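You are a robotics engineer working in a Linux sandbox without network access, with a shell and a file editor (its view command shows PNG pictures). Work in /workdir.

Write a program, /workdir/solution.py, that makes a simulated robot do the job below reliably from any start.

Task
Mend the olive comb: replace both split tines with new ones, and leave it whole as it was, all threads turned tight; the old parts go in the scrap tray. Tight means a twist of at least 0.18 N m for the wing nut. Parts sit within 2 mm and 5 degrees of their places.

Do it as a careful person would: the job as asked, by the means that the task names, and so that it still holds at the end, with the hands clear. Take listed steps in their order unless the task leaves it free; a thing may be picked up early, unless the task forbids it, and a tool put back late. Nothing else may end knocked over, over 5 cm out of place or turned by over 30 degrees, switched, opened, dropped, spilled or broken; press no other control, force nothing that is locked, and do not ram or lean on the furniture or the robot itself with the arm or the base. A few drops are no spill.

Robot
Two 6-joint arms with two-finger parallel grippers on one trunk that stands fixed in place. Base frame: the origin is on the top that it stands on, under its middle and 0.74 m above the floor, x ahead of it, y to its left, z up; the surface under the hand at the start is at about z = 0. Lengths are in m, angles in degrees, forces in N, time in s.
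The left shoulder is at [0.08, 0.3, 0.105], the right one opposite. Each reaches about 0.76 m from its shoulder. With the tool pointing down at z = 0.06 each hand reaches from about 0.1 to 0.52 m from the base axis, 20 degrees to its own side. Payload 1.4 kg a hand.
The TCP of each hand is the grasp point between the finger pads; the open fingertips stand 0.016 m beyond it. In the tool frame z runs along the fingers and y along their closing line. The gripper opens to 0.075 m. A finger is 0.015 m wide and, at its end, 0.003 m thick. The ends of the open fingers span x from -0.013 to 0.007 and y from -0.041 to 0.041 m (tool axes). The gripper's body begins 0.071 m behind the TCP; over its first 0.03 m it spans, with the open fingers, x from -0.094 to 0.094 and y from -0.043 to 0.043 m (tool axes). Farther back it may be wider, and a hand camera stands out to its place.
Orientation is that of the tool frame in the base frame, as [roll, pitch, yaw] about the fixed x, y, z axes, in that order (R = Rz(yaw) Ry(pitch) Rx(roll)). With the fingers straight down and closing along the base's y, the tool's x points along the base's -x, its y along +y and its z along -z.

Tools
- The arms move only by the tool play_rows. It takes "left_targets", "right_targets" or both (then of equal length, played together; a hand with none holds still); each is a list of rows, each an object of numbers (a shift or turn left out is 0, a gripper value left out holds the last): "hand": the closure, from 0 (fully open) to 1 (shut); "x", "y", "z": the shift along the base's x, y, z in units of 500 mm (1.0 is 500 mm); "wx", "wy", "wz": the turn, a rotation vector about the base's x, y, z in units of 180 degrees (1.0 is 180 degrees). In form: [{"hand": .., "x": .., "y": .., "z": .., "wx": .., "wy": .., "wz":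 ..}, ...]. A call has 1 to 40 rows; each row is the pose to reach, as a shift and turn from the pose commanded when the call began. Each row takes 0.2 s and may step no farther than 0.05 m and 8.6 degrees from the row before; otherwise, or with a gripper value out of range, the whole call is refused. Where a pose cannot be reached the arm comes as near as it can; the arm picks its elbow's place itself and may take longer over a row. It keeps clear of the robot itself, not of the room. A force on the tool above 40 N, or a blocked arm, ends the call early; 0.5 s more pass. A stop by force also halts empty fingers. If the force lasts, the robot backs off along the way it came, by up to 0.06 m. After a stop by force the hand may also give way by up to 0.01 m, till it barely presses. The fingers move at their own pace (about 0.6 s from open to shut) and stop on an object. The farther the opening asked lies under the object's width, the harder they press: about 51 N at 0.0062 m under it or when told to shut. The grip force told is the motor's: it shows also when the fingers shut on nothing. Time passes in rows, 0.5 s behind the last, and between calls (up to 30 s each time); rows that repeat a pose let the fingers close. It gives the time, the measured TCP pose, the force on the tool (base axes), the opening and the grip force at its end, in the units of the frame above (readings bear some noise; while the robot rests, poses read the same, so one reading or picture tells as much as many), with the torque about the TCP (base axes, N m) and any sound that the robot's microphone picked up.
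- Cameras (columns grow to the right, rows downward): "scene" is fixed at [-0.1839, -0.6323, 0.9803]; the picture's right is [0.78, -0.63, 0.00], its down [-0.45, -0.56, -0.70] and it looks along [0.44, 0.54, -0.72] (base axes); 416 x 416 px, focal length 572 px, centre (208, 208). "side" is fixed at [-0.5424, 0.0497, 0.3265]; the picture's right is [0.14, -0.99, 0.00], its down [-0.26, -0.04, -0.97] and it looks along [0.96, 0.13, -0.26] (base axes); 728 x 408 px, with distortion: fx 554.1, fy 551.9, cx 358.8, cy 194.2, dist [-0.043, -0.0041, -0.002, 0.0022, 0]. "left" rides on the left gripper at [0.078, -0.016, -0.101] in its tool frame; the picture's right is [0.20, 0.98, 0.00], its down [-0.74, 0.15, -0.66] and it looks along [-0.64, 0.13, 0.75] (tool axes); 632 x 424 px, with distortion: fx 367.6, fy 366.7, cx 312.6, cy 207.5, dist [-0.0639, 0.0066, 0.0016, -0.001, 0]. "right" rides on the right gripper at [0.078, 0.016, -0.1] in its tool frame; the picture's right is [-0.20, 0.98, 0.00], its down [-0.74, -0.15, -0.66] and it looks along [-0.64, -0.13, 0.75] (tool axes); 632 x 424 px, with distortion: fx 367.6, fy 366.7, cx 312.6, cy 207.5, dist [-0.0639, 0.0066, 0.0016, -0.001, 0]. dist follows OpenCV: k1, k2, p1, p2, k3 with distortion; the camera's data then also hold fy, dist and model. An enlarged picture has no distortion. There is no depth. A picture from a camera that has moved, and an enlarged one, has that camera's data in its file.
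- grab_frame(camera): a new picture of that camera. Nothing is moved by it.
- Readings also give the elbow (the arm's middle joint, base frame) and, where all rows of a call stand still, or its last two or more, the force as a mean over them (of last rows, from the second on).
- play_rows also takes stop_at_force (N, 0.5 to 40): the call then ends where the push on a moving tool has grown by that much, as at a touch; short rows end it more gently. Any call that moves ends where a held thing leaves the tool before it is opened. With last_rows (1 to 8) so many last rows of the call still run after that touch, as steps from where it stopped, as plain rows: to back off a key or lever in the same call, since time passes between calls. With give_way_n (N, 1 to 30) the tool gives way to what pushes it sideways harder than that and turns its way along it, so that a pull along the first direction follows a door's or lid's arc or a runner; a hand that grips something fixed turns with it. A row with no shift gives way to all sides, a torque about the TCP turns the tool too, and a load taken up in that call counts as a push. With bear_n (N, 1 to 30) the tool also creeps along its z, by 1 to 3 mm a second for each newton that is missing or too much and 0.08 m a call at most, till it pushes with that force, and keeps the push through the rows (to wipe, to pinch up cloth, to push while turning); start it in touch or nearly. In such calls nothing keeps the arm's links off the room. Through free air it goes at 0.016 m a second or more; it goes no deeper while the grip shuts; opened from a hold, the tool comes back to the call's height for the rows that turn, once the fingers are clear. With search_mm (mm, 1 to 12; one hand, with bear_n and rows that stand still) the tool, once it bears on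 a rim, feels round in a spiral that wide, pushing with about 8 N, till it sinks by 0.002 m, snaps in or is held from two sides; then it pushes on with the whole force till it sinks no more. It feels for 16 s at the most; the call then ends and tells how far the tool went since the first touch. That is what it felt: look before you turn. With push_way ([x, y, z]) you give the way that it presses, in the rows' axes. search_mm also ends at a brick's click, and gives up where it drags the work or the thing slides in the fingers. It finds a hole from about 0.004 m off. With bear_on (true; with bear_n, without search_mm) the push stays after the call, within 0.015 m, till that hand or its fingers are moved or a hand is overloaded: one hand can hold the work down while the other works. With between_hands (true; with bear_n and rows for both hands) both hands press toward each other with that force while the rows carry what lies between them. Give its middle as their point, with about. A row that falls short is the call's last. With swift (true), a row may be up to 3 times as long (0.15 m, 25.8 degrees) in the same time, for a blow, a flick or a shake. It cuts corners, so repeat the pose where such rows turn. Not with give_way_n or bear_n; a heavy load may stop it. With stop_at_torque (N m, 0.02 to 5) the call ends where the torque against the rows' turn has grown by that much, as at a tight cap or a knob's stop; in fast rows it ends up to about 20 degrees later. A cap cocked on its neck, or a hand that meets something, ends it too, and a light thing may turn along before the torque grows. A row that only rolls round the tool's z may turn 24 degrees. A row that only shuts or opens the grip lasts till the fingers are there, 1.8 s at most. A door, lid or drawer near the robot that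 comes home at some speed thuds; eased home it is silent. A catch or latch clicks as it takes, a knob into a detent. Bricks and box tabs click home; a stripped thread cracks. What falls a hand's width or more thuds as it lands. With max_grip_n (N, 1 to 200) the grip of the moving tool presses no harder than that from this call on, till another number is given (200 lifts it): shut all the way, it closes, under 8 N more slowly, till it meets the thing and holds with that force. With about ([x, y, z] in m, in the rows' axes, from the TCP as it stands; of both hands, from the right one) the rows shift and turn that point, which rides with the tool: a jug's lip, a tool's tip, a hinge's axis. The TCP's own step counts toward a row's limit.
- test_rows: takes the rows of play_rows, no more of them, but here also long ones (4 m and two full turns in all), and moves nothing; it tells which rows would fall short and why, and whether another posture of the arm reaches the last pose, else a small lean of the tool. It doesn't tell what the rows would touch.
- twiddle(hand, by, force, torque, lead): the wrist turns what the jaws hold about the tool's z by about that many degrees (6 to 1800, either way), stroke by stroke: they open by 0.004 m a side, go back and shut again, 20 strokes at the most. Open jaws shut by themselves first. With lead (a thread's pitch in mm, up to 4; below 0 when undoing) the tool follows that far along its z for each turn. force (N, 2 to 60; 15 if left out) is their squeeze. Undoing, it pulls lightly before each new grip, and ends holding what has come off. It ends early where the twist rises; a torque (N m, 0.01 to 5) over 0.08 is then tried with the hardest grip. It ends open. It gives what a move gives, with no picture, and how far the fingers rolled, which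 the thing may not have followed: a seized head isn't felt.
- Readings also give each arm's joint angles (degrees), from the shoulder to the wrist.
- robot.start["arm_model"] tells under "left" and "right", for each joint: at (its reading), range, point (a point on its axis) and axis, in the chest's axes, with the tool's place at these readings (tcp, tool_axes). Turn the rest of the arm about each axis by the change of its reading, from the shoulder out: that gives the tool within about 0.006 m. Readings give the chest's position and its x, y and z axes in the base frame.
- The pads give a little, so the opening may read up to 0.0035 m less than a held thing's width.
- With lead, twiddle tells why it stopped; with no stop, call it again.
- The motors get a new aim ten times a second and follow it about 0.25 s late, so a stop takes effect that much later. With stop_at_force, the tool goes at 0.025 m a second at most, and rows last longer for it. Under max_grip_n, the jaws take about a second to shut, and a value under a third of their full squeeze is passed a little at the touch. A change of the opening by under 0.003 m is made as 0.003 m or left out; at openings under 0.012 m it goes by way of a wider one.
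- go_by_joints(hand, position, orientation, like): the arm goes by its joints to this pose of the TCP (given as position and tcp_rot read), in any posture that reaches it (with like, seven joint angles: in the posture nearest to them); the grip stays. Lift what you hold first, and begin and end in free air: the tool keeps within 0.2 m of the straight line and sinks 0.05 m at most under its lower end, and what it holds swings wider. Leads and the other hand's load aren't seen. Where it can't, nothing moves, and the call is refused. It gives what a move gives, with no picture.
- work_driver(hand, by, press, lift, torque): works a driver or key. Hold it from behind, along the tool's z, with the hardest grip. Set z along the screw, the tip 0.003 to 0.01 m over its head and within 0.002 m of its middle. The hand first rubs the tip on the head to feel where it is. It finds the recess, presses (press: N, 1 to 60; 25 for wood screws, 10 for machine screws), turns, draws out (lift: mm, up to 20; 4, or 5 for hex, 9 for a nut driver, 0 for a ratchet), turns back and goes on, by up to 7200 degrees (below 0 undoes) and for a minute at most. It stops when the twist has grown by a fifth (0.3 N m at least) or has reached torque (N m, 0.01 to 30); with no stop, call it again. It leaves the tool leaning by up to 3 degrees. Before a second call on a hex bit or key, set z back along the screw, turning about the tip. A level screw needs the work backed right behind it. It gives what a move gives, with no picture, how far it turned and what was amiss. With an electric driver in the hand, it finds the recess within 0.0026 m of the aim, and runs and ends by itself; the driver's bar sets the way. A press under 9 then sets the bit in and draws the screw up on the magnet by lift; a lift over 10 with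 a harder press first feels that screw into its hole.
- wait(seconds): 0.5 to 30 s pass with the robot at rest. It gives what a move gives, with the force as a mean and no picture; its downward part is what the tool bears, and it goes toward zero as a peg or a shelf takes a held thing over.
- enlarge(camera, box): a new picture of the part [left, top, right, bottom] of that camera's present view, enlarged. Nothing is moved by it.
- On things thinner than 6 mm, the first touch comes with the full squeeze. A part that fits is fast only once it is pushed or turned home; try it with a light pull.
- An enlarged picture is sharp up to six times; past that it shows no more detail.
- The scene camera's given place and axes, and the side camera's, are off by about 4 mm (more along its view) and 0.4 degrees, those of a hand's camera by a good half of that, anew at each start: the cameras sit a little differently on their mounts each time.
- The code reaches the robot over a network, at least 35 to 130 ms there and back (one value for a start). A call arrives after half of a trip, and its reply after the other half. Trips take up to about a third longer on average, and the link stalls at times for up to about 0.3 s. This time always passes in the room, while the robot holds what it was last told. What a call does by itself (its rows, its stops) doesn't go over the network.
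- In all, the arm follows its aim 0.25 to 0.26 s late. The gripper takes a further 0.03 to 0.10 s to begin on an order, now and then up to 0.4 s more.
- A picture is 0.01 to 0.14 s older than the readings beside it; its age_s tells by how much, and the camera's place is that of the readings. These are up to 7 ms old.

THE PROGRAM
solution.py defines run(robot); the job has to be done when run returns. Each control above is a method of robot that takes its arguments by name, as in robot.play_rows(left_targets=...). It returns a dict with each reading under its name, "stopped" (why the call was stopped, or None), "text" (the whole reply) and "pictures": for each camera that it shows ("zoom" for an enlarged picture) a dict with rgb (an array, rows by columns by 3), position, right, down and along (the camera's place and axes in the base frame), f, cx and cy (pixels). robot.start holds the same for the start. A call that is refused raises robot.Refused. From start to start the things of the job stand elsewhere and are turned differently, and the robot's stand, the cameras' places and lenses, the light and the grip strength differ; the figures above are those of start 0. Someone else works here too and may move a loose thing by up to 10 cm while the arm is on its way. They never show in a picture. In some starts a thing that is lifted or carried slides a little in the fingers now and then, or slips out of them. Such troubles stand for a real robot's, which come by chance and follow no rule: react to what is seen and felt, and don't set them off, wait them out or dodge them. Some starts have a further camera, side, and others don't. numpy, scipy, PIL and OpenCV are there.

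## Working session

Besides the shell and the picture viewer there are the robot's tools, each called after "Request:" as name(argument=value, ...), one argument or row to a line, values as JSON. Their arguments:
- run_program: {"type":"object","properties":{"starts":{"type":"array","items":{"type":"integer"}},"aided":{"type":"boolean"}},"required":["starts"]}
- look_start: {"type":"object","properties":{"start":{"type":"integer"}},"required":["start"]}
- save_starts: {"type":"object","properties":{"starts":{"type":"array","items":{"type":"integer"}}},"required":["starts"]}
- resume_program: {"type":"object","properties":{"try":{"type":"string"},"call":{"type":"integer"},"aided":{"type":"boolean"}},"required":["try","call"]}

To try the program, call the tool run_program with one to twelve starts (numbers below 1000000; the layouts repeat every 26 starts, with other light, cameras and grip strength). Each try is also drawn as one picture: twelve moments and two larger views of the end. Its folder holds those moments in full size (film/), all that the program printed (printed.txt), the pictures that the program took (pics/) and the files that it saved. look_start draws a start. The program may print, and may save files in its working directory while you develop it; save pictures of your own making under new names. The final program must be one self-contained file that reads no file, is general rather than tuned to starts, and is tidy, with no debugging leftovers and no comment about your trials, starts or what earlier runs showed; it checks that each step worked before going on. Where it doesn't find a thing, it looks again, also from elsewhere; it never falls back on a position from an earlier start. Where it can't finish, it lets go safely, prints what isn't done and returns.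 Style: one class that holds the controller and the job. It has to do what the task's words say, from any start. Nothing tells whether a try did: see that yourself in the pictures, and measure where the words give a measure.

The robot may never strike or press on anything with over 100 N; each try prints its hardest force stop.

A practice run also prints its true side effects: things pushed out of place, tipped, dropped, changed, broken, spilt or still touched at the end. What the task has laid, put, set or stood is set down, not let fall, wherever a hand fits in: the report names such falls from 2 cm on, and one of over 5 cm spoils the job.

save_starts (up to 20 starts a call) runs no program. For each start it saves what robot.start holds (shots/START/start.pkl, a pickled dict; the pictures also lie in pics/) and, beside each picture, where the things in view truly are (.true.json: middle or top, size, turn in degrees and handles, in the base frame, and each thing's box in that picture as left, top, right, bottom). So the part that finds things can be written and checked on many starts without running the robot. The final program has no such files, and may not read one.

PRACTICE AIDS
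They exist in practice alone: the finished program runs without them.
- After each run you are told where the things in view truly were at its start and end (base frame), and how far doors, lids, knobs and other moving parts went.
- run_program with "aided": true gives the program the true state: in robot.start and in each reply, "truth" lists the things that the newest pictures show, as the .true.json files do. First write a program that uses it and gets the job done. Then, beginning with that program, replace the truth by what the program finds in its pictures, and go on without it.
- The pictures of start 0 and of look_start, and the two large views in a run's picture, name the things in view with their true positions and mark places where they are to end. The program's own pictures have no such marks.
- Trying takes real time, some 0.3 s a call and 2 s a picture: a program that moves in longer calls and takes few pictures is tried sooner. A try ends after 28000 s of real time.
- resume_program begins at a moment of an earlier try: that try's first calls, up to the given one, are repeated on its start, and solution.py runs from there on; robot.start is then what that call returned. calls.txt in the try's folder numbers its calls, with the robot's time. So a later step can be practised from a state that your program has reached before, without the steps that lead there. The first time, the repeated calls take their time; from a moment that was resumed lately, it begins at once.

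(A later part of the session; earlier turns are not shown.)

```bash
cd /workdir && wc -l src/* && ls && cat src/a_geom.py
```

```text
  233 src/a_geom.py
  192 src/b_shapes.py
  288 src/c_vision.py
  310 src/d_robot.py
  229 src/e_sight.py
  503 src/f_job.py
 1755 total
an1.py
an2.py
calib.py
dev
ed.py
fp.pkl
lay.py
meas.pkl
meas.py
mk.sh
mock.py
mont.py
nu.py
pics
runs
shots
solution.py
src
start0
t.py
t2.py
t3.py
t4.py
t5.py
t6.py
t7.py
use.py
v
vl.py
"""Mend the olive comb: nuts off, keeper bar off, swap the split tines, bar on, nuts tight.

Lengths are in millimetres and angles in degrees; poses are 4 x 4 matrices, and most helpers
take whole arrays of them. Things are found by matching solid models to the pictures, and every
motion is planned against those models.
"""
from functools import lru_cache
from types import SimpleNamespace as Record

import cv2
import numpy as np
from numpy.linalg import inv, norm
from scipy.optimize import least_squares
from scipy.sparse.csgraph import dijkstra
from scipy.spatial import Delaunay
from scipy.spatial.transform import Rotation

# ---------------------------------------------------------------------------------- geometry

RAD = np.pi / 180
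EYE = np.eye(4)


def move(x=0.0, y=0.0, z=0.0):
    shift = np.stack(np.broadcast_arrays(x, y, z), -1)
    pose = np.tile(EYE, shift.shape[:-1] + (1, 1))
    pose[..., :3, 3] = shift
    return pose


def spin(axis, angle):
    i, j = {"x": (1, 2), "y": (2, 0), "z": (0, 1)}[axis]
    pose = np.tile(EYE, np.shape(angle) + (1, 1))
    pose[..., i, i] = pose[..., j, j] = np.cos(np.radians(angle))
    pose[..., j, i] = np.sin(np.radians(angle))
    pose[..., i, j] = -pose[..., j, i]
    return pose


def planar(x, y, yaw):
    return move(x, y) @ spin("z", yaw)


def from_vector(vector):
    """The pose with this shift and rotation vector."""
    vector = np.asarray(vector, float)
    pose = move(*vector[..., :3].T)
    pose[..., :3, :3] = Rotation.from_rotvec(vector[..., 3:] * RAD).as_matrix()
    return pose


def to_vector(pose):
    turn = Rotation.from_matrix(pose[..., :3, :3]).as_rotvec() / RAD
    return np.concatenate([pose[..., :3, 3], turn], -1)


def difference(start, end):
    """Shift and rotation vector, in base axes, from one pose to another."""
    vector = to_vector(end @ inv(start))
    vector[..., :3] = end[..., :3, 3] - start[..., :3, 3]
    return vector


def eased(steps):
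    """Shares of a way that is so many steps long, with half a step at either end."""
    count = max(int(np.ceil(steps)), 1)
    return np.minimum((np.arange(count + 1) + 0.5) / count, 1)


def line(start, end, step=20.0, turn=7.0):
    """Poses along the straight way to end, at most so far apart."""
    way = difference(start, end)
    parts = from_vector(eased(max(norm(way[:3]) / step, norm(way[3:]) / turn))[:, None] * way)
    parts[:, :3, :3] = parts[:, :3, :3] @ start[:3, :3]
    parts[:, :3, 3] += start[:3, 3]
    return parts


def is_near(start, end, shift, turn):
    way = difference(start, end)
    return norm(way[:3]) < shift and norm(way[3:]) < turn


def apply(pose, points):
    """Points (rows) taken through one pose or through each of many."""
    points = np.asarray(points, float)
    shift = pose[..., :3, 3] if points.ndim == 1 else pose[..., None, :3, 3]
    return points @ np.swapaxes(pose[..., :3, :3], -1, -2) + shift


def wrap(angle, period=360):
    return (angle + period / 2) % period - period / 2


def yaw_of(pose):
    return np.arctan2(pose[..., 1, 0], pose[..., 0, 0]) / RAD


def lean_of(pose):
    return np.arccos(np.clip(pose[..., 2, 2], -1, 1)) / RAD


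def flatten(pose):
    return planar(pose[0, 3], pose[1, 3], yaw_of(pose))


def grid(*axes):
    """Every combination of the values given, as one flat array for each."""
    return [values.ravel().astype(float) for values in np.meshgrid(*axes, indexing="ij")]


def spread(shift, turn, frame=EYE):
    """Covariance of a small motion with these deviations along and about a frame's axes."""
    axes = frame[:3, :3]
    lever = np.cross(np.eye(3), frame[:3, 3]) @ axes * RAD
    carry = np.block([[axes, lever], [np.zeros((3, 3)), axes]])
    deviation = np.r_[np.broadcast_to(shift, 3), np.broadcast_to(turn, 3)]
    return carry @ np.diag(deviation ** 2.0) @ carry.T


# -------------------------------------------------------------------------------------- arms

SIDES = {"left": 1, "right": -1}
LOWEST = np.array([-146, -86, 8, -86.5, -84, -116])
HIGHEST = np.array([146, 115, 172, 86.5, 84, 116])
UPPER_ARM, FOREARM, FOREARM_BEND = 264, np.hypot(245, 60), np.arctan2(60, 245)
WRIST_TO_TOOL = move(166.3, 0, -44) @ spin("y", 90)
DOWNWARD = spin("x", 180)
WIDEST = 75
LAG = 0.3  # a joint comes to rest so far short of its command
STIFFNESS = np.array([1.4, 1.4, 1.4, 0.175, 0.175, 0.12])  # N m for a degree
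NIP = move(1, 0, 10)  # the point between the fingertips at which parts are held


def link_frames(hand, joints):
    """Frames of the six links and of the tool."""
    q = np.moveaxis(np.asarray(joints, float), -1, 0)
    steps = [move(20) @ spin("y", q[1]), move(z=UPPER_ARM) @ spin("y", q[2] - 90),
             move(245, 0, 60) @ spin("y", q[3]), move(74) @ spin("z", q[4]), spin("x", q[5]),
             WRIST_TO_TOOL]
    frames = [move(60, 300 * SIDES[hand], 105) @ spin("z", q[0])]
    for step in steps:
        frames.append(frames[-1] @ step)
    return frames


def tool_pose(hand, joints):
    return link_frames(hand, joints)[-1]


def joints_for(hand, poses):
    """Joint angles for tool poses; the elbow is straight where a pose is too far."""
    wrist = poses @ inv(WRIST_TO_TOOL)
    x, y, z = np.moveaxis(wrist[..., :3, 3] - [60, 300 * SIDES[hand], 105], -1, 0)
    swing = np.arctan2(y, x) / RAD
    axes = spin("z", -swing) @ wrist
    pitch = np.arctan2(-axes[..., 2, 0], axes[..., 0, 0])
    out, up = np.hypot(x, y) - 20 - 74 * np.cos(pitch), z + 74 * np.sin(pitch)
    cosine = (out ** 2 + up ** 2 - UPPER_ARM ** 2 - FOREARM ** 2) / (2 * UPPER_ARM * FOREARM)
    bend = np.arccos(np.clip(cosine, -1, 1))
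    shoulder = np.arctan2(out, up) - np.arctan2(FOREARM * np.sin(bend),
                                                UPPER_ARM + FOREARM * np.cos(bend))
    elbow = bend + FOREARM_BEND
    return np.stack([swing, shoulder / RAD, elbow / RAD,
                     wrap((pitch - shoulder - elbow) / RAD + 90),
                     np.arcsin(np.clip(axes[..., 1, 0], -1, 1)) / RAD,
                     np.arctan2(-axes[..., 1, 2], axes[..., 1, 1]) / RAD], -1)


def strain(hand, joints):
    """How far the joints' commands must lead for the tool to press down with one newton."""
    nudged = tool_pose(hand, joints[..., None, :] + 0.01 * np.eye(7, 6)) @ NIP
    return (nudged[..., 6:, 2, 3] - nudged[..., :6, 2, 3]) / (10 * RAD) / STIFFNESS


def grip_pose(height, tilt):
    """The tool holding an upright part at this height, with the camera's side lowered by tilt."""
    return move(z=height) @ spin("y", tilt) @ DOWNWARD @ inv(NIP)


def joint_room(joints):
    """Degrees left to the nearest joint limit or to a stretched elbow."""
    room = np.minimum(joints - LOWEST, HIGHEST - joints).min(-1)
    return np.minimum(room, joints[..., 2] - 28)


def joint_distance(a, b):
    """Rough length of the hand's way between two postures."""
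    return norm((a - b) * [6, 6, 5, 3.5, 3, 1.5], axis=-1)


def joint_line(a, b, step):
    steps = max(joint_distance(a, b), 3 * np.abs(b - a)[3:].sum(), 3 * abs((b - a)[1:4].sum()))
    return a + eased(steps / step)[:, None] * (b - a)


def beads(start, end, radius, count):
    return np.c_[np.linspace(start, end, count), np.full(count, radius)]


# Spheres (x, y, z, radius) that cover each link, in its own frame.
LINK_SPHERES = [
    beads((0, 0, -70), (20, 0, 0), 48, 3),
    beads((0, 0, 45), (0, 0, 220), 37, 6),
    np.vstack([[(0, 0, 0, 50), (20, 0, 55, 50)], beads((70, 0, 60), (205, 0, 60), 36, 5)]),
    np.array([(0, 0, 0, 45), (45, 0, 35, 38)]),
    np.array([(0, 0, 60, 45), (0, 0, 0, 38)]),
    beads((26, 0, 0), (60, 0, 0), 37, 2),
]
# Sections of a finger in the tool frame: z, back x, front x, inner and outer distance from the pad.
FINGER_SECTIONS = np.array([
    (-45.7, -53.2, 6.9, 2.8, 21.6), (-13.3, -30.3, 7.0, 0.9, 8.0), (-3.3, -21.1, 6.6, 0.25, 6.2),
    (13.7, -5.6, 6.6, 0.0, 3.2), (15.3, -3.4, 6.7, 0.0, 2.6)])


@lru_cache
def hand_spheres(hand, opening):
    """Points on the fingers and spheres on their slides, the palm and the camera."""
    finger = []
    for z in np.linspace(-45.7, 15.3, 15):
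        back, front, inner, outer = (np.interp(z, FINGER_SECTIONS[:, 0], FINGER_SECTIONS[:, k])
                                     for k in range(1, 5))
        finger += [(x, outer, z, 0) for x in np.linspace(back, front, int(front - back) // 8 + 2)]
        finger += [(x, y, z, 0) for x in (back, front) for y in (inner, (inner + outer) / 2)]
    finger += [(x, y, -58 if x < -62 else -53, 6) for x in range(-88, 3, 10) for y in (8, 20)]
    finger = np.array(finger) + [0, opening / 2, 0, 0]
    palm = np.stack(grid(np.linspace(-82, -4, 6), np.linspace(-33, 33, 5), [-79], [12]), -1)
    side = -SIDES[hand]
    camera = np.vstack([beads((0, 8 * side, -122), (66, 16 * side, -122), 9, 6),
                        [(87, 18 * side, -111, 26)]])
    return np.vstack([finger, finger * [1, -1, 1, 1], palm, camera])
```

```bash
cd /workdir && cat src/b_shapes.py
```

```text
# ------------------------------------------------------------------------------------ shapes

TABLE, WOOD, GREEN, ORANGE, WHITE, BRASS, STEEL, HOLE, BROWN, FINGER, HIDDEN = range(11)
# Each material's log(red / green) and log(blue / green), less those of the table.
TINTS = np.array([(0, 0), (0.17, -0.36), (-0.75, -0.35), (0.62, -1.2), (-0.05, -0.02),
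                  (0.15, -0.85), (-0.1, 0.12), (0, 0), (0.32, -0.2), (-0.03, 0.08), (0, 0)])

TINE_PLACES = (-60, -36, -12, 12, 36, 60)  # along the comb, from the middle of its head
STUD_PLACES = (-105, 105)
SPARE_PLACES = (-25, 25)
TINE_SEAT, BAR_SEAT, NUT_SEAT, STUD_TOP = 12, 30, 42, 51  # heights over the table
THREAD_END = 49.5  # the height at which a nut leaves its thread
SPARE_SEAT, TRAY_FLOOR = 8, 4
PEG, PITCH = 14, 1.25
FAR = 30  # gaps wider than this are not told apart


def loft(lower, upper, material):
    """The convex solid between two like polygons, as face planes and edges."""
    lower, upper = np.asarray(lower, float), np.asarray(upper, float)
    n = len(lower)
    i, j = np.arange(n), (np.arange(n) + 1) % n
    corners = np.vstack([lower, upper])
    middle = corners.mean(0)
    caps = [np.cross(end[n // 3] - end[0], end[-(n // 3)] - end[0]) for end in (lower, upper)]
    normals = np.vstack([np.cross(upper[j] - lower, upper - lower[j]), *caps])
    on_face = np.vstack([(lower + upper + lower[j] + upper[j]) / 4, lower[0], upper[0]])
    normals *= (np.sign(((on_face - middle) * normals).sum(1)) / norm(normals, axis=1))[:, None]
    return Record(normals=normals, levels=(normals * on_face).sum(1), material=material,
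                  starts=np.vstack([corners, lower]), ends=np.vstack([lower[j], upper[j], upper]),
                  faces=(np.r_[i, i, i], np.r_[i * 0 + n, i * 0 + n + 1, (i - 1) % n]),
                  middle=middle, radius=norm(corners - middle, axis=1).max())


def rectangle(x0, x1, y0, y1, z):
    return np.array([(x0, y0, z), (x1, y0, z), (x1, y1, z), (x0, y1, z)], float)


def cuboid(half_x, half_y, z0, z1, material):
    return loft(*(rectangle(-half_x, half_x, -half_y, half_y, z) for z in (z0, z1)), material)


def lathe(profile, material, pose=EYE):
    """Solids of revolution about a pose's z, from pairs of radius and height."""
    angles = np.arange(32) * np.pi / 16
    rings = [apply(pose, np.c_[1.003 * r * np.cos(angles), 1.003 * r * np.sin(angles),
                               np.full(32, z)]) for r, z in profile]
    return [loft(rings[k], rings[k + 1], material) for k in range(len(rings) - 1)
            if profile[k + 1][1] > profile[k][1]]


def holes(radius, top, places):
    return [lathe([(radius, top - 1), (radius, top + 0.02)], HOLE, move(x))[0] for x in places]


def finger_solids(opening):
    solids = []
    for side in (-1, 1):
        cuts = [rectangle(back, front, side * (opening / 2 + inner), side * (opening / 2 + outer), z)
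                for z, back, front, inner, outer in FINGER_SECTIONS]
        solids += [loft(a, b, FINGER) for a, b in zip(cuts, cuts[1:])]
    return solids


def hand_cover(opening):
    """Solids a little larger than what a hand's camera sees of its own gripper."""
    solids = [loft(*(rectangle(-100, 14, -65, 65, z) for z in (-100, -60)), HIDDEN)]
    for side in (-1, 1):
        inner, pad = side * (opening / 2 - 1), side * opening / 2
        solids.append(loft(rectangle(-8, 8, inner, pad + 4.5 * side, 17),
                           rectangle(-85, 9, inner, pad + 26 * side, -62), HIDDEN))
    return solids


def border(half_x, half_y):
    along = np.linspace(-0.9, 0.9, 7)
    sides = [np.c_[along * half_x, np.full(7, half_y)], np.c_[np.full(7, half_x), along * half_y]]
    return np.vstack(sides + [-side for side in sides])


def probes(inside, outside, material, weight, pose):
    """Rows of a point, a material and how much it counts for or against a thing to see it there."""
    return np.vstack([np.c_[apply(pose, np.c_[points, np.zeros(len(points))]),
                            np.full((len(points), 2), (material, share * weight / len(points)))]
                      for points, share in ((inside, 1), (outside, -1))])


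def patch(half_x, half_y, around, material, weight, pose):
    inside = np.stack(grid(np.linspace(-0.9, 0.9, 7), np.linspace(-0.8, 0.8, 4)), -1)
    return probes(inside * [half_x, half_y], border(half_x + around, half_y + around),
                  material, weight, pose)


def box_spheres(boxes):
    """Spheres that fill rounded boxes."""
    spheres = []
    for box in boxes:
        axes = [np.linspace(mid - half, mid + half, int(np.ceil(half / 5)) + 1)
                for mid, half in zip(box[:3], box[3:6])]
        spheres.append(np.stack(grid(*axes, [box[6]]), -1))
    return np.vstack(spheres)


def make_shapes():
    """For each kind of thing: solids to see it by, boxes to keep clear of, probes to find it by.

    A box is a row of its middle, its half sizes and a radius that swells and rounds it.
    """
    along = move(z=13.3) @ spin("y", 90)
    body = [cuboid(122, 24, 0, 26, WOOD), *holes(4.3, 26, TINE_PLACES),
            *lathe([(12.3, 122), (12.3, 135)], BRASS, along),
            *lathe([(10.5, 135), (10.5, 147), (12, 175), (12, 230), (8, 238)], WOOD, along)]
    for x in STUD_PLACES:
        body += lathe([(4, 26), (4, 50), (3.3, STUD_TOP)], STEEL, move(x))
    bar = [cuboid(119.9, 16.9, 0.1, 11.7, GREEN), *holes(6.8, 11.7, TINE_PLACES),
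           *holes(4.6, 11.7, STUD_PLACES)]
    tine = [(3, 0), (4, 2), (4, PEG), (8.5, PEG), (8.5, 18), (6, 18), (6, 46.6), (2.83, 89.4),
            (1.55, 91.9)]
    tine_boxes = [(0, 0, 27, 0, 0, 21, 6), (0, 0, 16, 6.5, 6.5, 0, 2), (0, 0, 56, 0, 0, 10, 5.2),
                  (0, 0, 73, 0, 0, 8, 4), (0, 0, 85, 0, 0, 4, 3)]
    wing = np.array([(6, 0), (19.5, 13.2), (19.7, 17), (19, 21.2), (12.7, 21.9), (6, 9.9)])
    nut = lathe([(8.7, 0), (7.5, 12.1)], BRASS) + holes(4.25, 12.1, [0])
    nut += [loft(*(np.c_[side * wing[:, 0], np.full(6, y), wing[:, 1]] for y in (-2.4, 2.4)), BRASS)
            for side in (-1, 1)]
    rim = [(0, side * 78, 14, 64, 1, 13, 1) for side in (-1, 1)]
    rim += [(side * 63, 0, 14, 1, 79, 13, 1) for side in (-1, 1)]
    board = loft(rectangle(-210, 210, -97, -94, 1), rectangle(-210, 210, 52, 55, 264), WHITE)
    steps = [(0, -86 + 0.567 * z, z, 200, 0, 0, 12) for z in range(8, 265, 12)]
    upright = move(z=52) @ spin("y", 90)
    table = {
        "body": (body, [(0, 0, 13, 122, 24, 13, 0), (174, 0, 13, 52, 0, 0, 12.5)]
                 + [(x, 0, 36, 0, 0, 11, 4) for x in STUD_PLACES],
                 np.vstack([patch(122, 24, 16, WOOD, 0.6, move(z=18)),
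                            patch(50, 8, 16, WOOD, 1, move(187, 0, 15))])),
        "bar": (bar, [(0, 0, 6, 120, 17, 6, 0)], patch(120, 17, 12, GREEN, 2, move(z=11))),
        "tine": (lathe(tine, ORANGE), tine_boxes, patch(34, 2, 11, ORANGE, 0.4, upright)),
        "split": (lathe(tine, WHITE), tine_boxes, patch(34, 2, 11, WHITE, 0.2, upright)),
        "nut": (nut, [(0, 0, 6, 3, 3, 0.5, 5.5), (0, 0, 15, 17.5, 0, 4.5, 2.4)],
                patch(15, 3, 13, BRASS, 0.2, move(z=12))),
        "block": ([cuboid(50, 20, 0, 22, BROWN), *holes(4.3, 22, SPARE_PLACES)],
                  [(0, 0, 11, 50, 20, 11, 0)], patch(50, 20, 16, BROWN, 0.6, move(z=18))),
        "tray": ([cuboid(64.5, 79.5, 27, 28, STEEL)], rim + [(0, 0, 2, 64, 79, 2, 0)],
                 probes(border(63, 78), np.vstack([border(30, 45), border(92, 107)]),
                        STEEL, 1, move(z=27))),
        "leaflet": ([board], steps + [(0, 30, 50, 210, 67, 50, 0), (0, 78, 130, 210, 19, 130, 0)],
                    patch(210, 151, 18, WHITE, 1, move(0, -22, 132) @ spin("x", 60.5))),
    }
    return {kind: Record(solids=solids, boxes=np.array(boxes, float), probes=points,
                         spheres=None if kind == "leaflet" else box_spheres(boxes))
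            for kind, (solids, boxes, points) in table.items()}


SHAPES = make_shapes()
POLE = np.vstack([beads((0, 0, 5), (0, 0, 45), 64, 2), beads((0, 0, 90), (-380, 0, 900), 42, 22)])
FIXTURES = np.array([(0, 0, 20, 0, 0, 25, 60), (-20, 0, 140, 20, 0, 60, 32),
                     (-120, 0, 380, 70, 0, 180, 32),
                     (60, 300, 0, 40, 104, 4, 0), (60, -300, 0, 40, 104, 4, 0)], float)
LOAD_SPACE = np.array([(0, 0, 55, 125, 20, 55, 0)])  # holds all that the comb or the block carries
OWN_BOXES = [np.array([(8, 0, -50, 8, 0, 50, 46)]), np.array([(0, 0, 132, 0, 0, 132, 36)])]


def near_boxes(spheres, boxes):
    """Which spheres come within FAR of the space that the boxes span."""
    extent = boxes[:, 3:6] + boxes[:, 6:]
    low, high = (boxes[:, :3] - extent).min(0), (boxes[:, :3] + extent).max(0)
    near = np.ones(len(spheres), bool)
    for axis in range(3):
        near &= (np.abs(spheres[:, axis] - (low + high)[axis] / 2) - spheres[:, 3]
                 < (high - low)[axis] / 2 + FAR)
    return near


def moved(pose, spheres):
    """Spheres taken through a pose; columns after the third are kept."""
    return np.c_[apply(pose, spheres[:, :3]), spheres[:, 3:]]


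def lower_gaps(least, spheres, boxes):
    """Lower each set's least gap to that from the boxes; a sphere's fifth column names its set."""
    spheres = spheres[near_boxes(spheres, boxes)]
    beyond = [np.abs(spheres[:, axis, None] - boxes[:, axis]) - boxes[:, 3 + axis] for axis in range(3)]
    outside = np.sqrt(sum(np.maximum(part, 0) ** 2 for part in beyond))
    gaps = outside + np.minimum(np.maximum.reduce(beyond), 0) - boxes[:, 6]
    np.minimum.at(least, spheres[:, 4].astype(int), gaps.min(1) - spheres[:, 3])


def numbered(points, radii):
    """Sets of spheres as rows of middle, radius and the number of the set."""
    count, each = points.shape[:2]
    return np.c_[points.reshape(-1, 3), np.tile(radii, count), np.repeat(np.arange(count), each)]
```

```bash
cd /workdir && cat src/c_vision.py
```

```text
# ------------------------------------------------------------------------------------ vision
# A "part" is a list of solids with its pose; a model is a list of parts in the model's frame.


def camera_pose(picture):
    pose = move(*np.array(picture["position"]) * 1000)
    left, _, right = np.linalg.svd(np.c_[picture["right"], picture["down"], picture["along"]])
    pose[:3, :3] = left @ right
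    return pose


def make_view(picture, pose, white=None):
    """An undistorted picture with its colour features; pose is that of its camera."""
    rgb, focal = picture["rgb"], picture["f"]
    centre = np.array([picture["cx"], picture["cy"]]) - 0.5
    if "dist" in picture:
        lens, plain = (np.array([(focal, 0, centre[0]), (0, fy, centre[1]), (0, 0, 1)])
                       for fy in (picture["fy"], focal))
        rgb = cv2.undistort(rgb, lens, np.array(picture["dist"], float), None, plain)
    image = rgb.astype(np.float32)
    smooth = cv2.GaussianBlur(image, (0, 0), 0.7)
    logs = np.log(smooth + 12)
    features = np.dstack([logs[..., 0] - logs[..., 1], logs[..., 2] - logs[..., 1],
                          np.log(smooth.mean(2) + 25)])
    sample = features[::4, ::4].reshape(-1, 3)
    sample = sample[(sample[:, 2] > 4.3) & (np.abs(sample[:, :2] - [0.1, -0.1]).max(1) < 0.3)]
    if white is None or len(sample) > features[::4, ::4, 0].size / 3:
        white = np.median(sample[:, :2], 0) if len(sample) else np.zeros(2, np.float32)
    features[..., :2] -= white
    return Record(image=image, features=features, white=white, focal=focal, centre=centre,
                  pose=pose, size=np.array(rgb.shape[1::-1]), maps={},
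                  shown=np.ones(rgb.shape[:2], np.uint8))


def hide(view, spheres):
    """Mark the pixels that these spheres cover as telling nothing."""
    seen = apply(inv(view.pose), spheres[:, :3])
    for point, radius in zip(seen, spheres[:, 3]):
        if point[2] > radius + 20:
            size = max(radius, 5) * view.focal * norm(point) / point[2] ** 2
            cv2.circle(view.shown, project(view, point).astype(int).tolist(), int(size) + 1, 0, -1)


def project(view, points):
    """Pixels of points given in the camera's frame."""
    return points[..., :2] / np.maximum(points[..., 2:], 1) * view.focal + view.centre


def rays_of(view, pixels):
    rays = np.concatenate([(pixels - view.centre) / view.focal, np.ones((len(pixels), 1))], 1)
    return rays / norm(rays, axis=1, keepdims=True)


def sample_at(image, pixels):
    pixels = pixels.astype(np.float32)
    return cv2.remap(image, pixels[..., 0], pixels[..., 1], cv2.INTER_LINEAR,
                     borderMode=cv2.BORDER_REPLICATE)


def cast(parts, rays):
    """Range, material and normal of what each ray from the camera meets first."""
    reach, normal = np.full(len(rays), np.inf), np.zeros((len(rays), 3))
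    material = np.zeros(len(rays), int)
    for solids, pose in parts:
        eye, local = inv(pose)[:3, 3], rays @ pose[:3, :3]
        for solid in solids:
            to_middle = solid.middle - eye
            near = np.flatnonzero((local @ to_middle) ** 2
                                  > to_middle @ to_middle - solid.radius ** 2)
            if len(near):
                slope = local[near] @ solid.normals.T + 1e-12
                crossing = (solid.levels - solid.normals @ eye) / slope
                entries = np.where(slope < 0, crossing, -np.inf)
                entry, leave = entries.max(1), np.where(slope > 0, crossing, np.inf).min(1)
                hit = (entry > 0) & (entry < leave) & (entry < reach[near])
                reach[near[hit]], material[near[hit]] = entry[hit], solid.material
                normal[near[hit]] = solid.normals[entries[hit].argmax(1)] @ pose[:3, :3].T
    return reach, material, normal


def outline(view, model, pose, others=(), gap=5, side=2.0, margin=4):
    """Points on the model's visible edges, with the materials on either side of each."""
    points, tangents, owners = [], [], []
    for solids, place in model:
        eye = inv(pose @ place)[:3, 3]
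        for solid in solids:
            facing, (f, g) = solid.normals @ eye > solid.levels, solid.faces
            sharp = (solid.normals[f] * solid.normals[g]).sum(1) < 0.75
            shown = (facing[f] != facing[g]) | (facing[f] & sharp)
            starts, spans = solid.starts[shown], (solid.ends - solid.starts)[shown]
            scale = view.focal / max(norm(solid.middle - eye), 50)
            ends = np.r_[0, np.cumsum(norm(spans, axis=1))]
            marks = np.arange(gap / 2, ends[-1] * scale, gap) / scale
            edge = np.searchsorted(ends, marks) - 1
            units = spans[edge] / norm(spans[edge], axis=1, keepdims=True)
            points.append(apply(place, starts[edge] + (marks - ends[edge])[:, None] * units))
            tangents.append(units @ place[:3, :3].T)
            owners.append(np.full(len(edge), solid.material))
    points, tangents, owners = np.vstack(points), np.vstack(tangents), np.concatenate(owners)
    seen = apply(pose, points)
    pixels = project(view, seen)
    run = project(view, seen + 0.1 * tangents @ pose[:3, :3].T) - pixels
    length = norm(run, axis=1)
    keep = ((seen[:, 2] > 20) & (pixels > margin).all(1) & (pixels < view.size - margin).all(1)
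            & (length * seen[:, 2] > 0.03 * view.focal))
    points, seen, pixels, owners = points[keep], seen[keep], pixels[keep], owners[keep]
    normals = run[keep, ::-1] * [1, -1] / length[keep, None]
    parts = [(solids, pose @ place) for solids, place in model] + list(others)
    probes = np.vstack([pixels - side * normals, pixels + side * normals, pixels])
    reach, material, facing = (np.split(v, 3) for v in cast(parts, rays_of(view, probes)))
    before, after = material[:2]
    keep = ((reach[2] > norm(seen, axis=1) - 1) & (before != HIDDEN) & (after != HIDDEN)
            & ((before != after) | ((facing[0] * facing[1]).sum(1) < 0.6))
            & ((before == owners) | (after == owners)))
    keep &= view.shown[tuple(np.clip(pixels, 0, view.size - 1).astype(int).T[::-1])] > 0
    if (owners == FINGER).all():
        keep &= before != after
    return Record(points=points[keep], pixels=pixels[keep], normals=normals[keep],
                  before=before[keep], after=after[keep])


def edge_slopes(view, pose, edges):
    """How far each edge point moves across its edge for a small motion of the model."""
    seen = apply(pose, edges.points)
    inward = -(edges.normals * seen[:, :2]).sum(1) / seen[:, 2]
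    slopes = np.c_[edges.normals, inward] * view.focal / seen[:, 2:] @ pose[:3, :3]
    return np.c_[slopes, np.cross(edges.points, slopes) * RAD]


def edge_candidates(view, edges, reach):
    """Offsets and merits of the four best steps in the picture across each edge point."""
    step = max(0.5, reach / 16)
    offsets, width = np.arange(-reach, reach + 1e-6, step), max(1.0, step * 1.2)
    across = edges.normals[:, None]

    def strip(image, where):
        pixels = edges.pixels[:, None] + where[..., None] * across
        return sum(sample_at(image, pixels + k * across[..., ::-1] * [1, -1])
                   for k in (-1.2, 0, 1.2)) / 3

    change, wide = (strip(view.features, offsets + w) - strip(view.features, offsets - w)
                    for w in (width, width + 1.2))
    wanted = TINTS[edges.after] - TINTS[edges.before]
    size = norm(wanted, axis=1)
    tinted = ((size > 0.2) & (edges.before != HOLE) & (edges.after != HOLE))[:, None]
    agreement = (wide[..., :2] * wanted[:, None]).sum(2) / np.maximum(size, 0.2)[:, None] ** 2
    brighter = np.isin(edges.before, (HOLE, FINGER)) * 1.0 - np.isin(edges.after, (HOLE, FINGER))
    gate = np.where(tinted, np.clip(3 * agreement, 0.03, 1),
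                    np.where(brighter[:, None] * change[..., 2] < 0, 0.05, 0.5))
    strength = norm(change * [0.7, 0.7, 1], axis=2)
    peak = np.zeros_like(strength, bool)
    peak[:, 1:-1] = (strength[:, 1:-1] > strength[:, :-2]) & (strength[:, 1:-1] >= strength[:, 2:])
    merit = peak * gate * strength ** 2 / (strength ** 2 + 0.0064) * np.minimum(0.6 + strength, 1)
    best = np.argsort(-merit, 1)[:, :4]
    # An edge lies where the plain picture is half-way between its two sides.
    around = np.linspace(-2, 2, 9) * width
    profile = strip(view.image, (offsets[best][..., None] + around).reshape(len(best), -1))
    rise = np.diff(profile.reshape(len(best), 4, 9, 3), axis=2)
    weight = np.maximum((rise * rise[:, :, 2:6].sum(2, keepdims=True)).sum(3), 0) ** 2 + 1e-9
    centred = (weight * (around[1:] + around[:-1]) / 2).sum(2) / weight.sum(2)
    return offsets[best] + centred, np.take_along_axis(merit, best, 1)


def fit(sights, prior, cov, start=None, reaches=(14, 7, 3)):
    """Pull a model onto the edges in pictures; sights are (view, model, others).

    Poses are in the camera's frame. Gives the pose, its covariance and the share of edges met.
    """
    pose, stiffness = prior if start is None else start, inv(cov)
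    for reach in reaches:
        found = []
        for view, model, others in sights:
            edges = outline(view, model, pose, others, side=np.clip(reach / 4, 1.5, 3))
            if len(edges.points) >= 12:
                found.append((*edge_candidates(view, edges, reach), edge_slopes(view, pose, edges)))
                view.edges = edges  # DEV
        if not found:
            return Record(pose=pose, cov=cov, quality=0.0, count=0)
        offsets, merits, slopes = (np.vstack(column) for column in zip(*found))
        motion, moved = np.zeros(6), to_vector(inv(prior) @ pose)
        for blur in (*np.geomspace(reach * 0.6, max(0.6, reach * 0.12), 10), 0.9):
            misses = offsets - (slopes @ motion)[:, None]
            pulls = merits * np.exp(-0.5 * (misses / blur) ** 2)
            miss = (pulls * misses).sum(1) / (pulls.sum(1) + 1e-9)
            trust = pulls.sum(1) / (pulls.sum(1) + 0.15)
            weighted = slopes.T * trust / (3 * blur) ** 2
            normal = weighted @ slopes + stiffness
            motion += np.linalg.solve(normal, weighted @ miss - stiffness @ (motion + moved))
        pose = pose @ from_vector(motion)
    if len(sights) == 1:  # DEV
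        view.marks = getattr(view, "marks", []) + [(edges.pixels + edges.normals * (slopes @ motion)[:, None], trust)]  # DEV
    return Record(pose=pose, cov=inv(normal), quality=trust.mean(), count=len(trust))


def colour_maps(view, blur):
    """For each material, how much every pixel looks like it."""
    if blur not in view.maps:
        tint, light = view.features[..., :2], view.features[..., 2]
        size = norm(tint, axis=2) + 1e-6
        maps = np.zeros((len(TINTS),) + light.shape, np.float32)
        for material, width, least, most in ((WOOD, 0.3, 0.4, 2.3), (GREEN, 0.65, 0.15, 9),
                                             (ORANGE, 0.22, 0.4, 9), (BRASS, 0.4, 0.3, 9),
                                             (BROWN, 0.35, 0.4, 2.3)):
            full = norm(TINTS[material])
            angle = np.arccos(np.clip(tint @ TINTS[material] / full / size, -1, 1))
            maps[material] = (np.exp(-0.5 * (angle / width) ** 2)
                              * np.clip((size / full - least) / 0.25, 0, 1)
                              * np.clip((most - size / full) / 0.6, 0, 1))
        maps[WHITE] = (np.clip((light - np.percentile(light, 35) - 0.2) / 0.2, 0, 1)
                       * np.clip((0.3 - size) / 0.15, 0, 1))
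        steps = np.hypot(cv2.Sobel(light, -1, 1, 0), cv2.Sobel(light, -1, 0, 1))
        maps[STEEL] = np.clip(steps / 0.5 - 0.2, 0, 1) * np.clip((0.4 - size) / 0.15, 0, 1)
        view.maps[blur] = np.array([cv2.GaussianBlur(m, (0, 0), blur) for m in maps])
    return view.maps[blur]


def search(sight, prior, cov, rng):
    """A coarse pose near the prior, by trying many against the picture's colours."""
    view, model, others = sight
    motion, scatter, stiffness = np.zeros(6), cov, inv(cov)
    for blur, count in ((6, 3000), (4, 900), (2, 900), (2, 500)):
        pose = prior @ from_vector(motion)
        edges = outline(view, model, pose, others, gap=9, margin=-60 if blur == 6 else 0)
        keep = np.flatnonzero(edges.before != edges.after)
        if len(keep) < 8:
            break
        keep = keep[::len(keep) // 150 + 1]
        maps = colour_maps(view, blur)
        tries = np.vstack([motion, rng.multivariate_normal(motion, scatter, count)])
        pixels = project(view, apply(prior @ from_vector(tries), edges.points[keep]))
        score = -0.01 * len(keep) ** 0.5 * (tries @ stiffness * tries).sum(1)
        for sign in (-1, 1):
            at = np.rint(pixels + sign * 5 * edges.normals[keep]).astype(int)
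            inside = ((at >= 0) & (at < view.size)).all(2)
            x, y = np.moveaxis(np.clip(at, 0, view.size - 1), -1, 0)
            contrast = maps[edges.after[keep], y, x] - maps[edges.before[keep], y, x]
            score += sign * (inside * contrast).sum(1)
        best = tries[np.argsort(-score)[:12]]
        motion, scatter = best[0], np.cov(best.T) * 0.25 + scatter * 0.06
    return prior @ from_vector(motion)




def locate(view, points, allowed, rng, count=5):
    """The places on the table, as (x, y, yaw), where probes best match a picture, and the scores."""
    maps = colour_maps(view, 1.5 if view.pose[2, 3] > 600 else 3)
    materials, weights, to_camera = points[:, 3].astype(int), points[:, 4], inv(view.pose)

    def scores(places):
        seen = apply(to_camera @ planar(*places.T), points[:, :3])
        at = np.rint(project(view, seen)).astype(int)
        x, y = np.moveaxis(np.clip(at, 0, view.size - 1), -1, 0)
        known = ((at >= 0) & (at < view.size)).all(2) & (seen[..., 2] > 40) & (view.shown[y, x] > 0)
        return np.where(known, maps[materials, y, x], 0.25) @ weights

    # Each try lays one probe, turned at random, on a pixel of its colour.
    tries = []
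    for material in np.unique(materials):
        odds = ((maps[material] * view.shown).astype(float) ** 2).ravel() + 1e-9
        y, x = np.unravel_index(rng.choice(len(odds), 9000, p=odds / odds.sum()), view.shown.shape)
        rays = rays_of(view, np.c_[x, y]) @ view.pose[:3, :3].T
        probe = rng.choice(points[(materials == material) & (weights > 0), :3], len(x))
        reach = (probe[:, 2] - view.pose[2, 3]) / np.minimum(rays[:, 2], -1e-3)
        yaw = rng.uniform(-180, 180, len(x))
        origin = (view.pose[:3, 3] + reach[:, None] * rays
                  - (spin("z", yaw)[:, :3, :3] @ probe[..., None])[..., 0])
        tries.append(np.c_[origin[:, :2], yaw])
    tries = np.vstack(tries)
    tries = tries[allowed(tries)]
    size = norm(points[:, :2], axis=1).max()
    scale = np.array([1, 1, 1.5 / size / RAD]) * (4 + size / 15)
    found, first = [], scores(tries) if len(tries) else []
    while len(tries) and len(found) < 3 * count:
        place = tries[first.argmax()]
        apart = norm(np.c_[tries[:, :2] - place[:2], wrap(tries[:, 2] - place[2])] / scale, axis=1)
        tries, first = tries[apart > 3], first[apart > 3]
        for width in (1, 0.7, 0.4, 0.2):
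            near = np.vstack([place, place + rng.normal(0, width, (50, 3)) * scale])
            merit = scores(near)
            place = near[merit.argmax()]
        found.append((merit.max(), place))
    best = []
    for merit, place in sorted(found, key=lambda item: -item[0]):
        if all(norm(np.r_[place[:2] - other[:2], wrap(place[2] - other[2])] / scale) > 1.5
               for _, other in best):
            best.append((merit, place))
    return best[:count]
```

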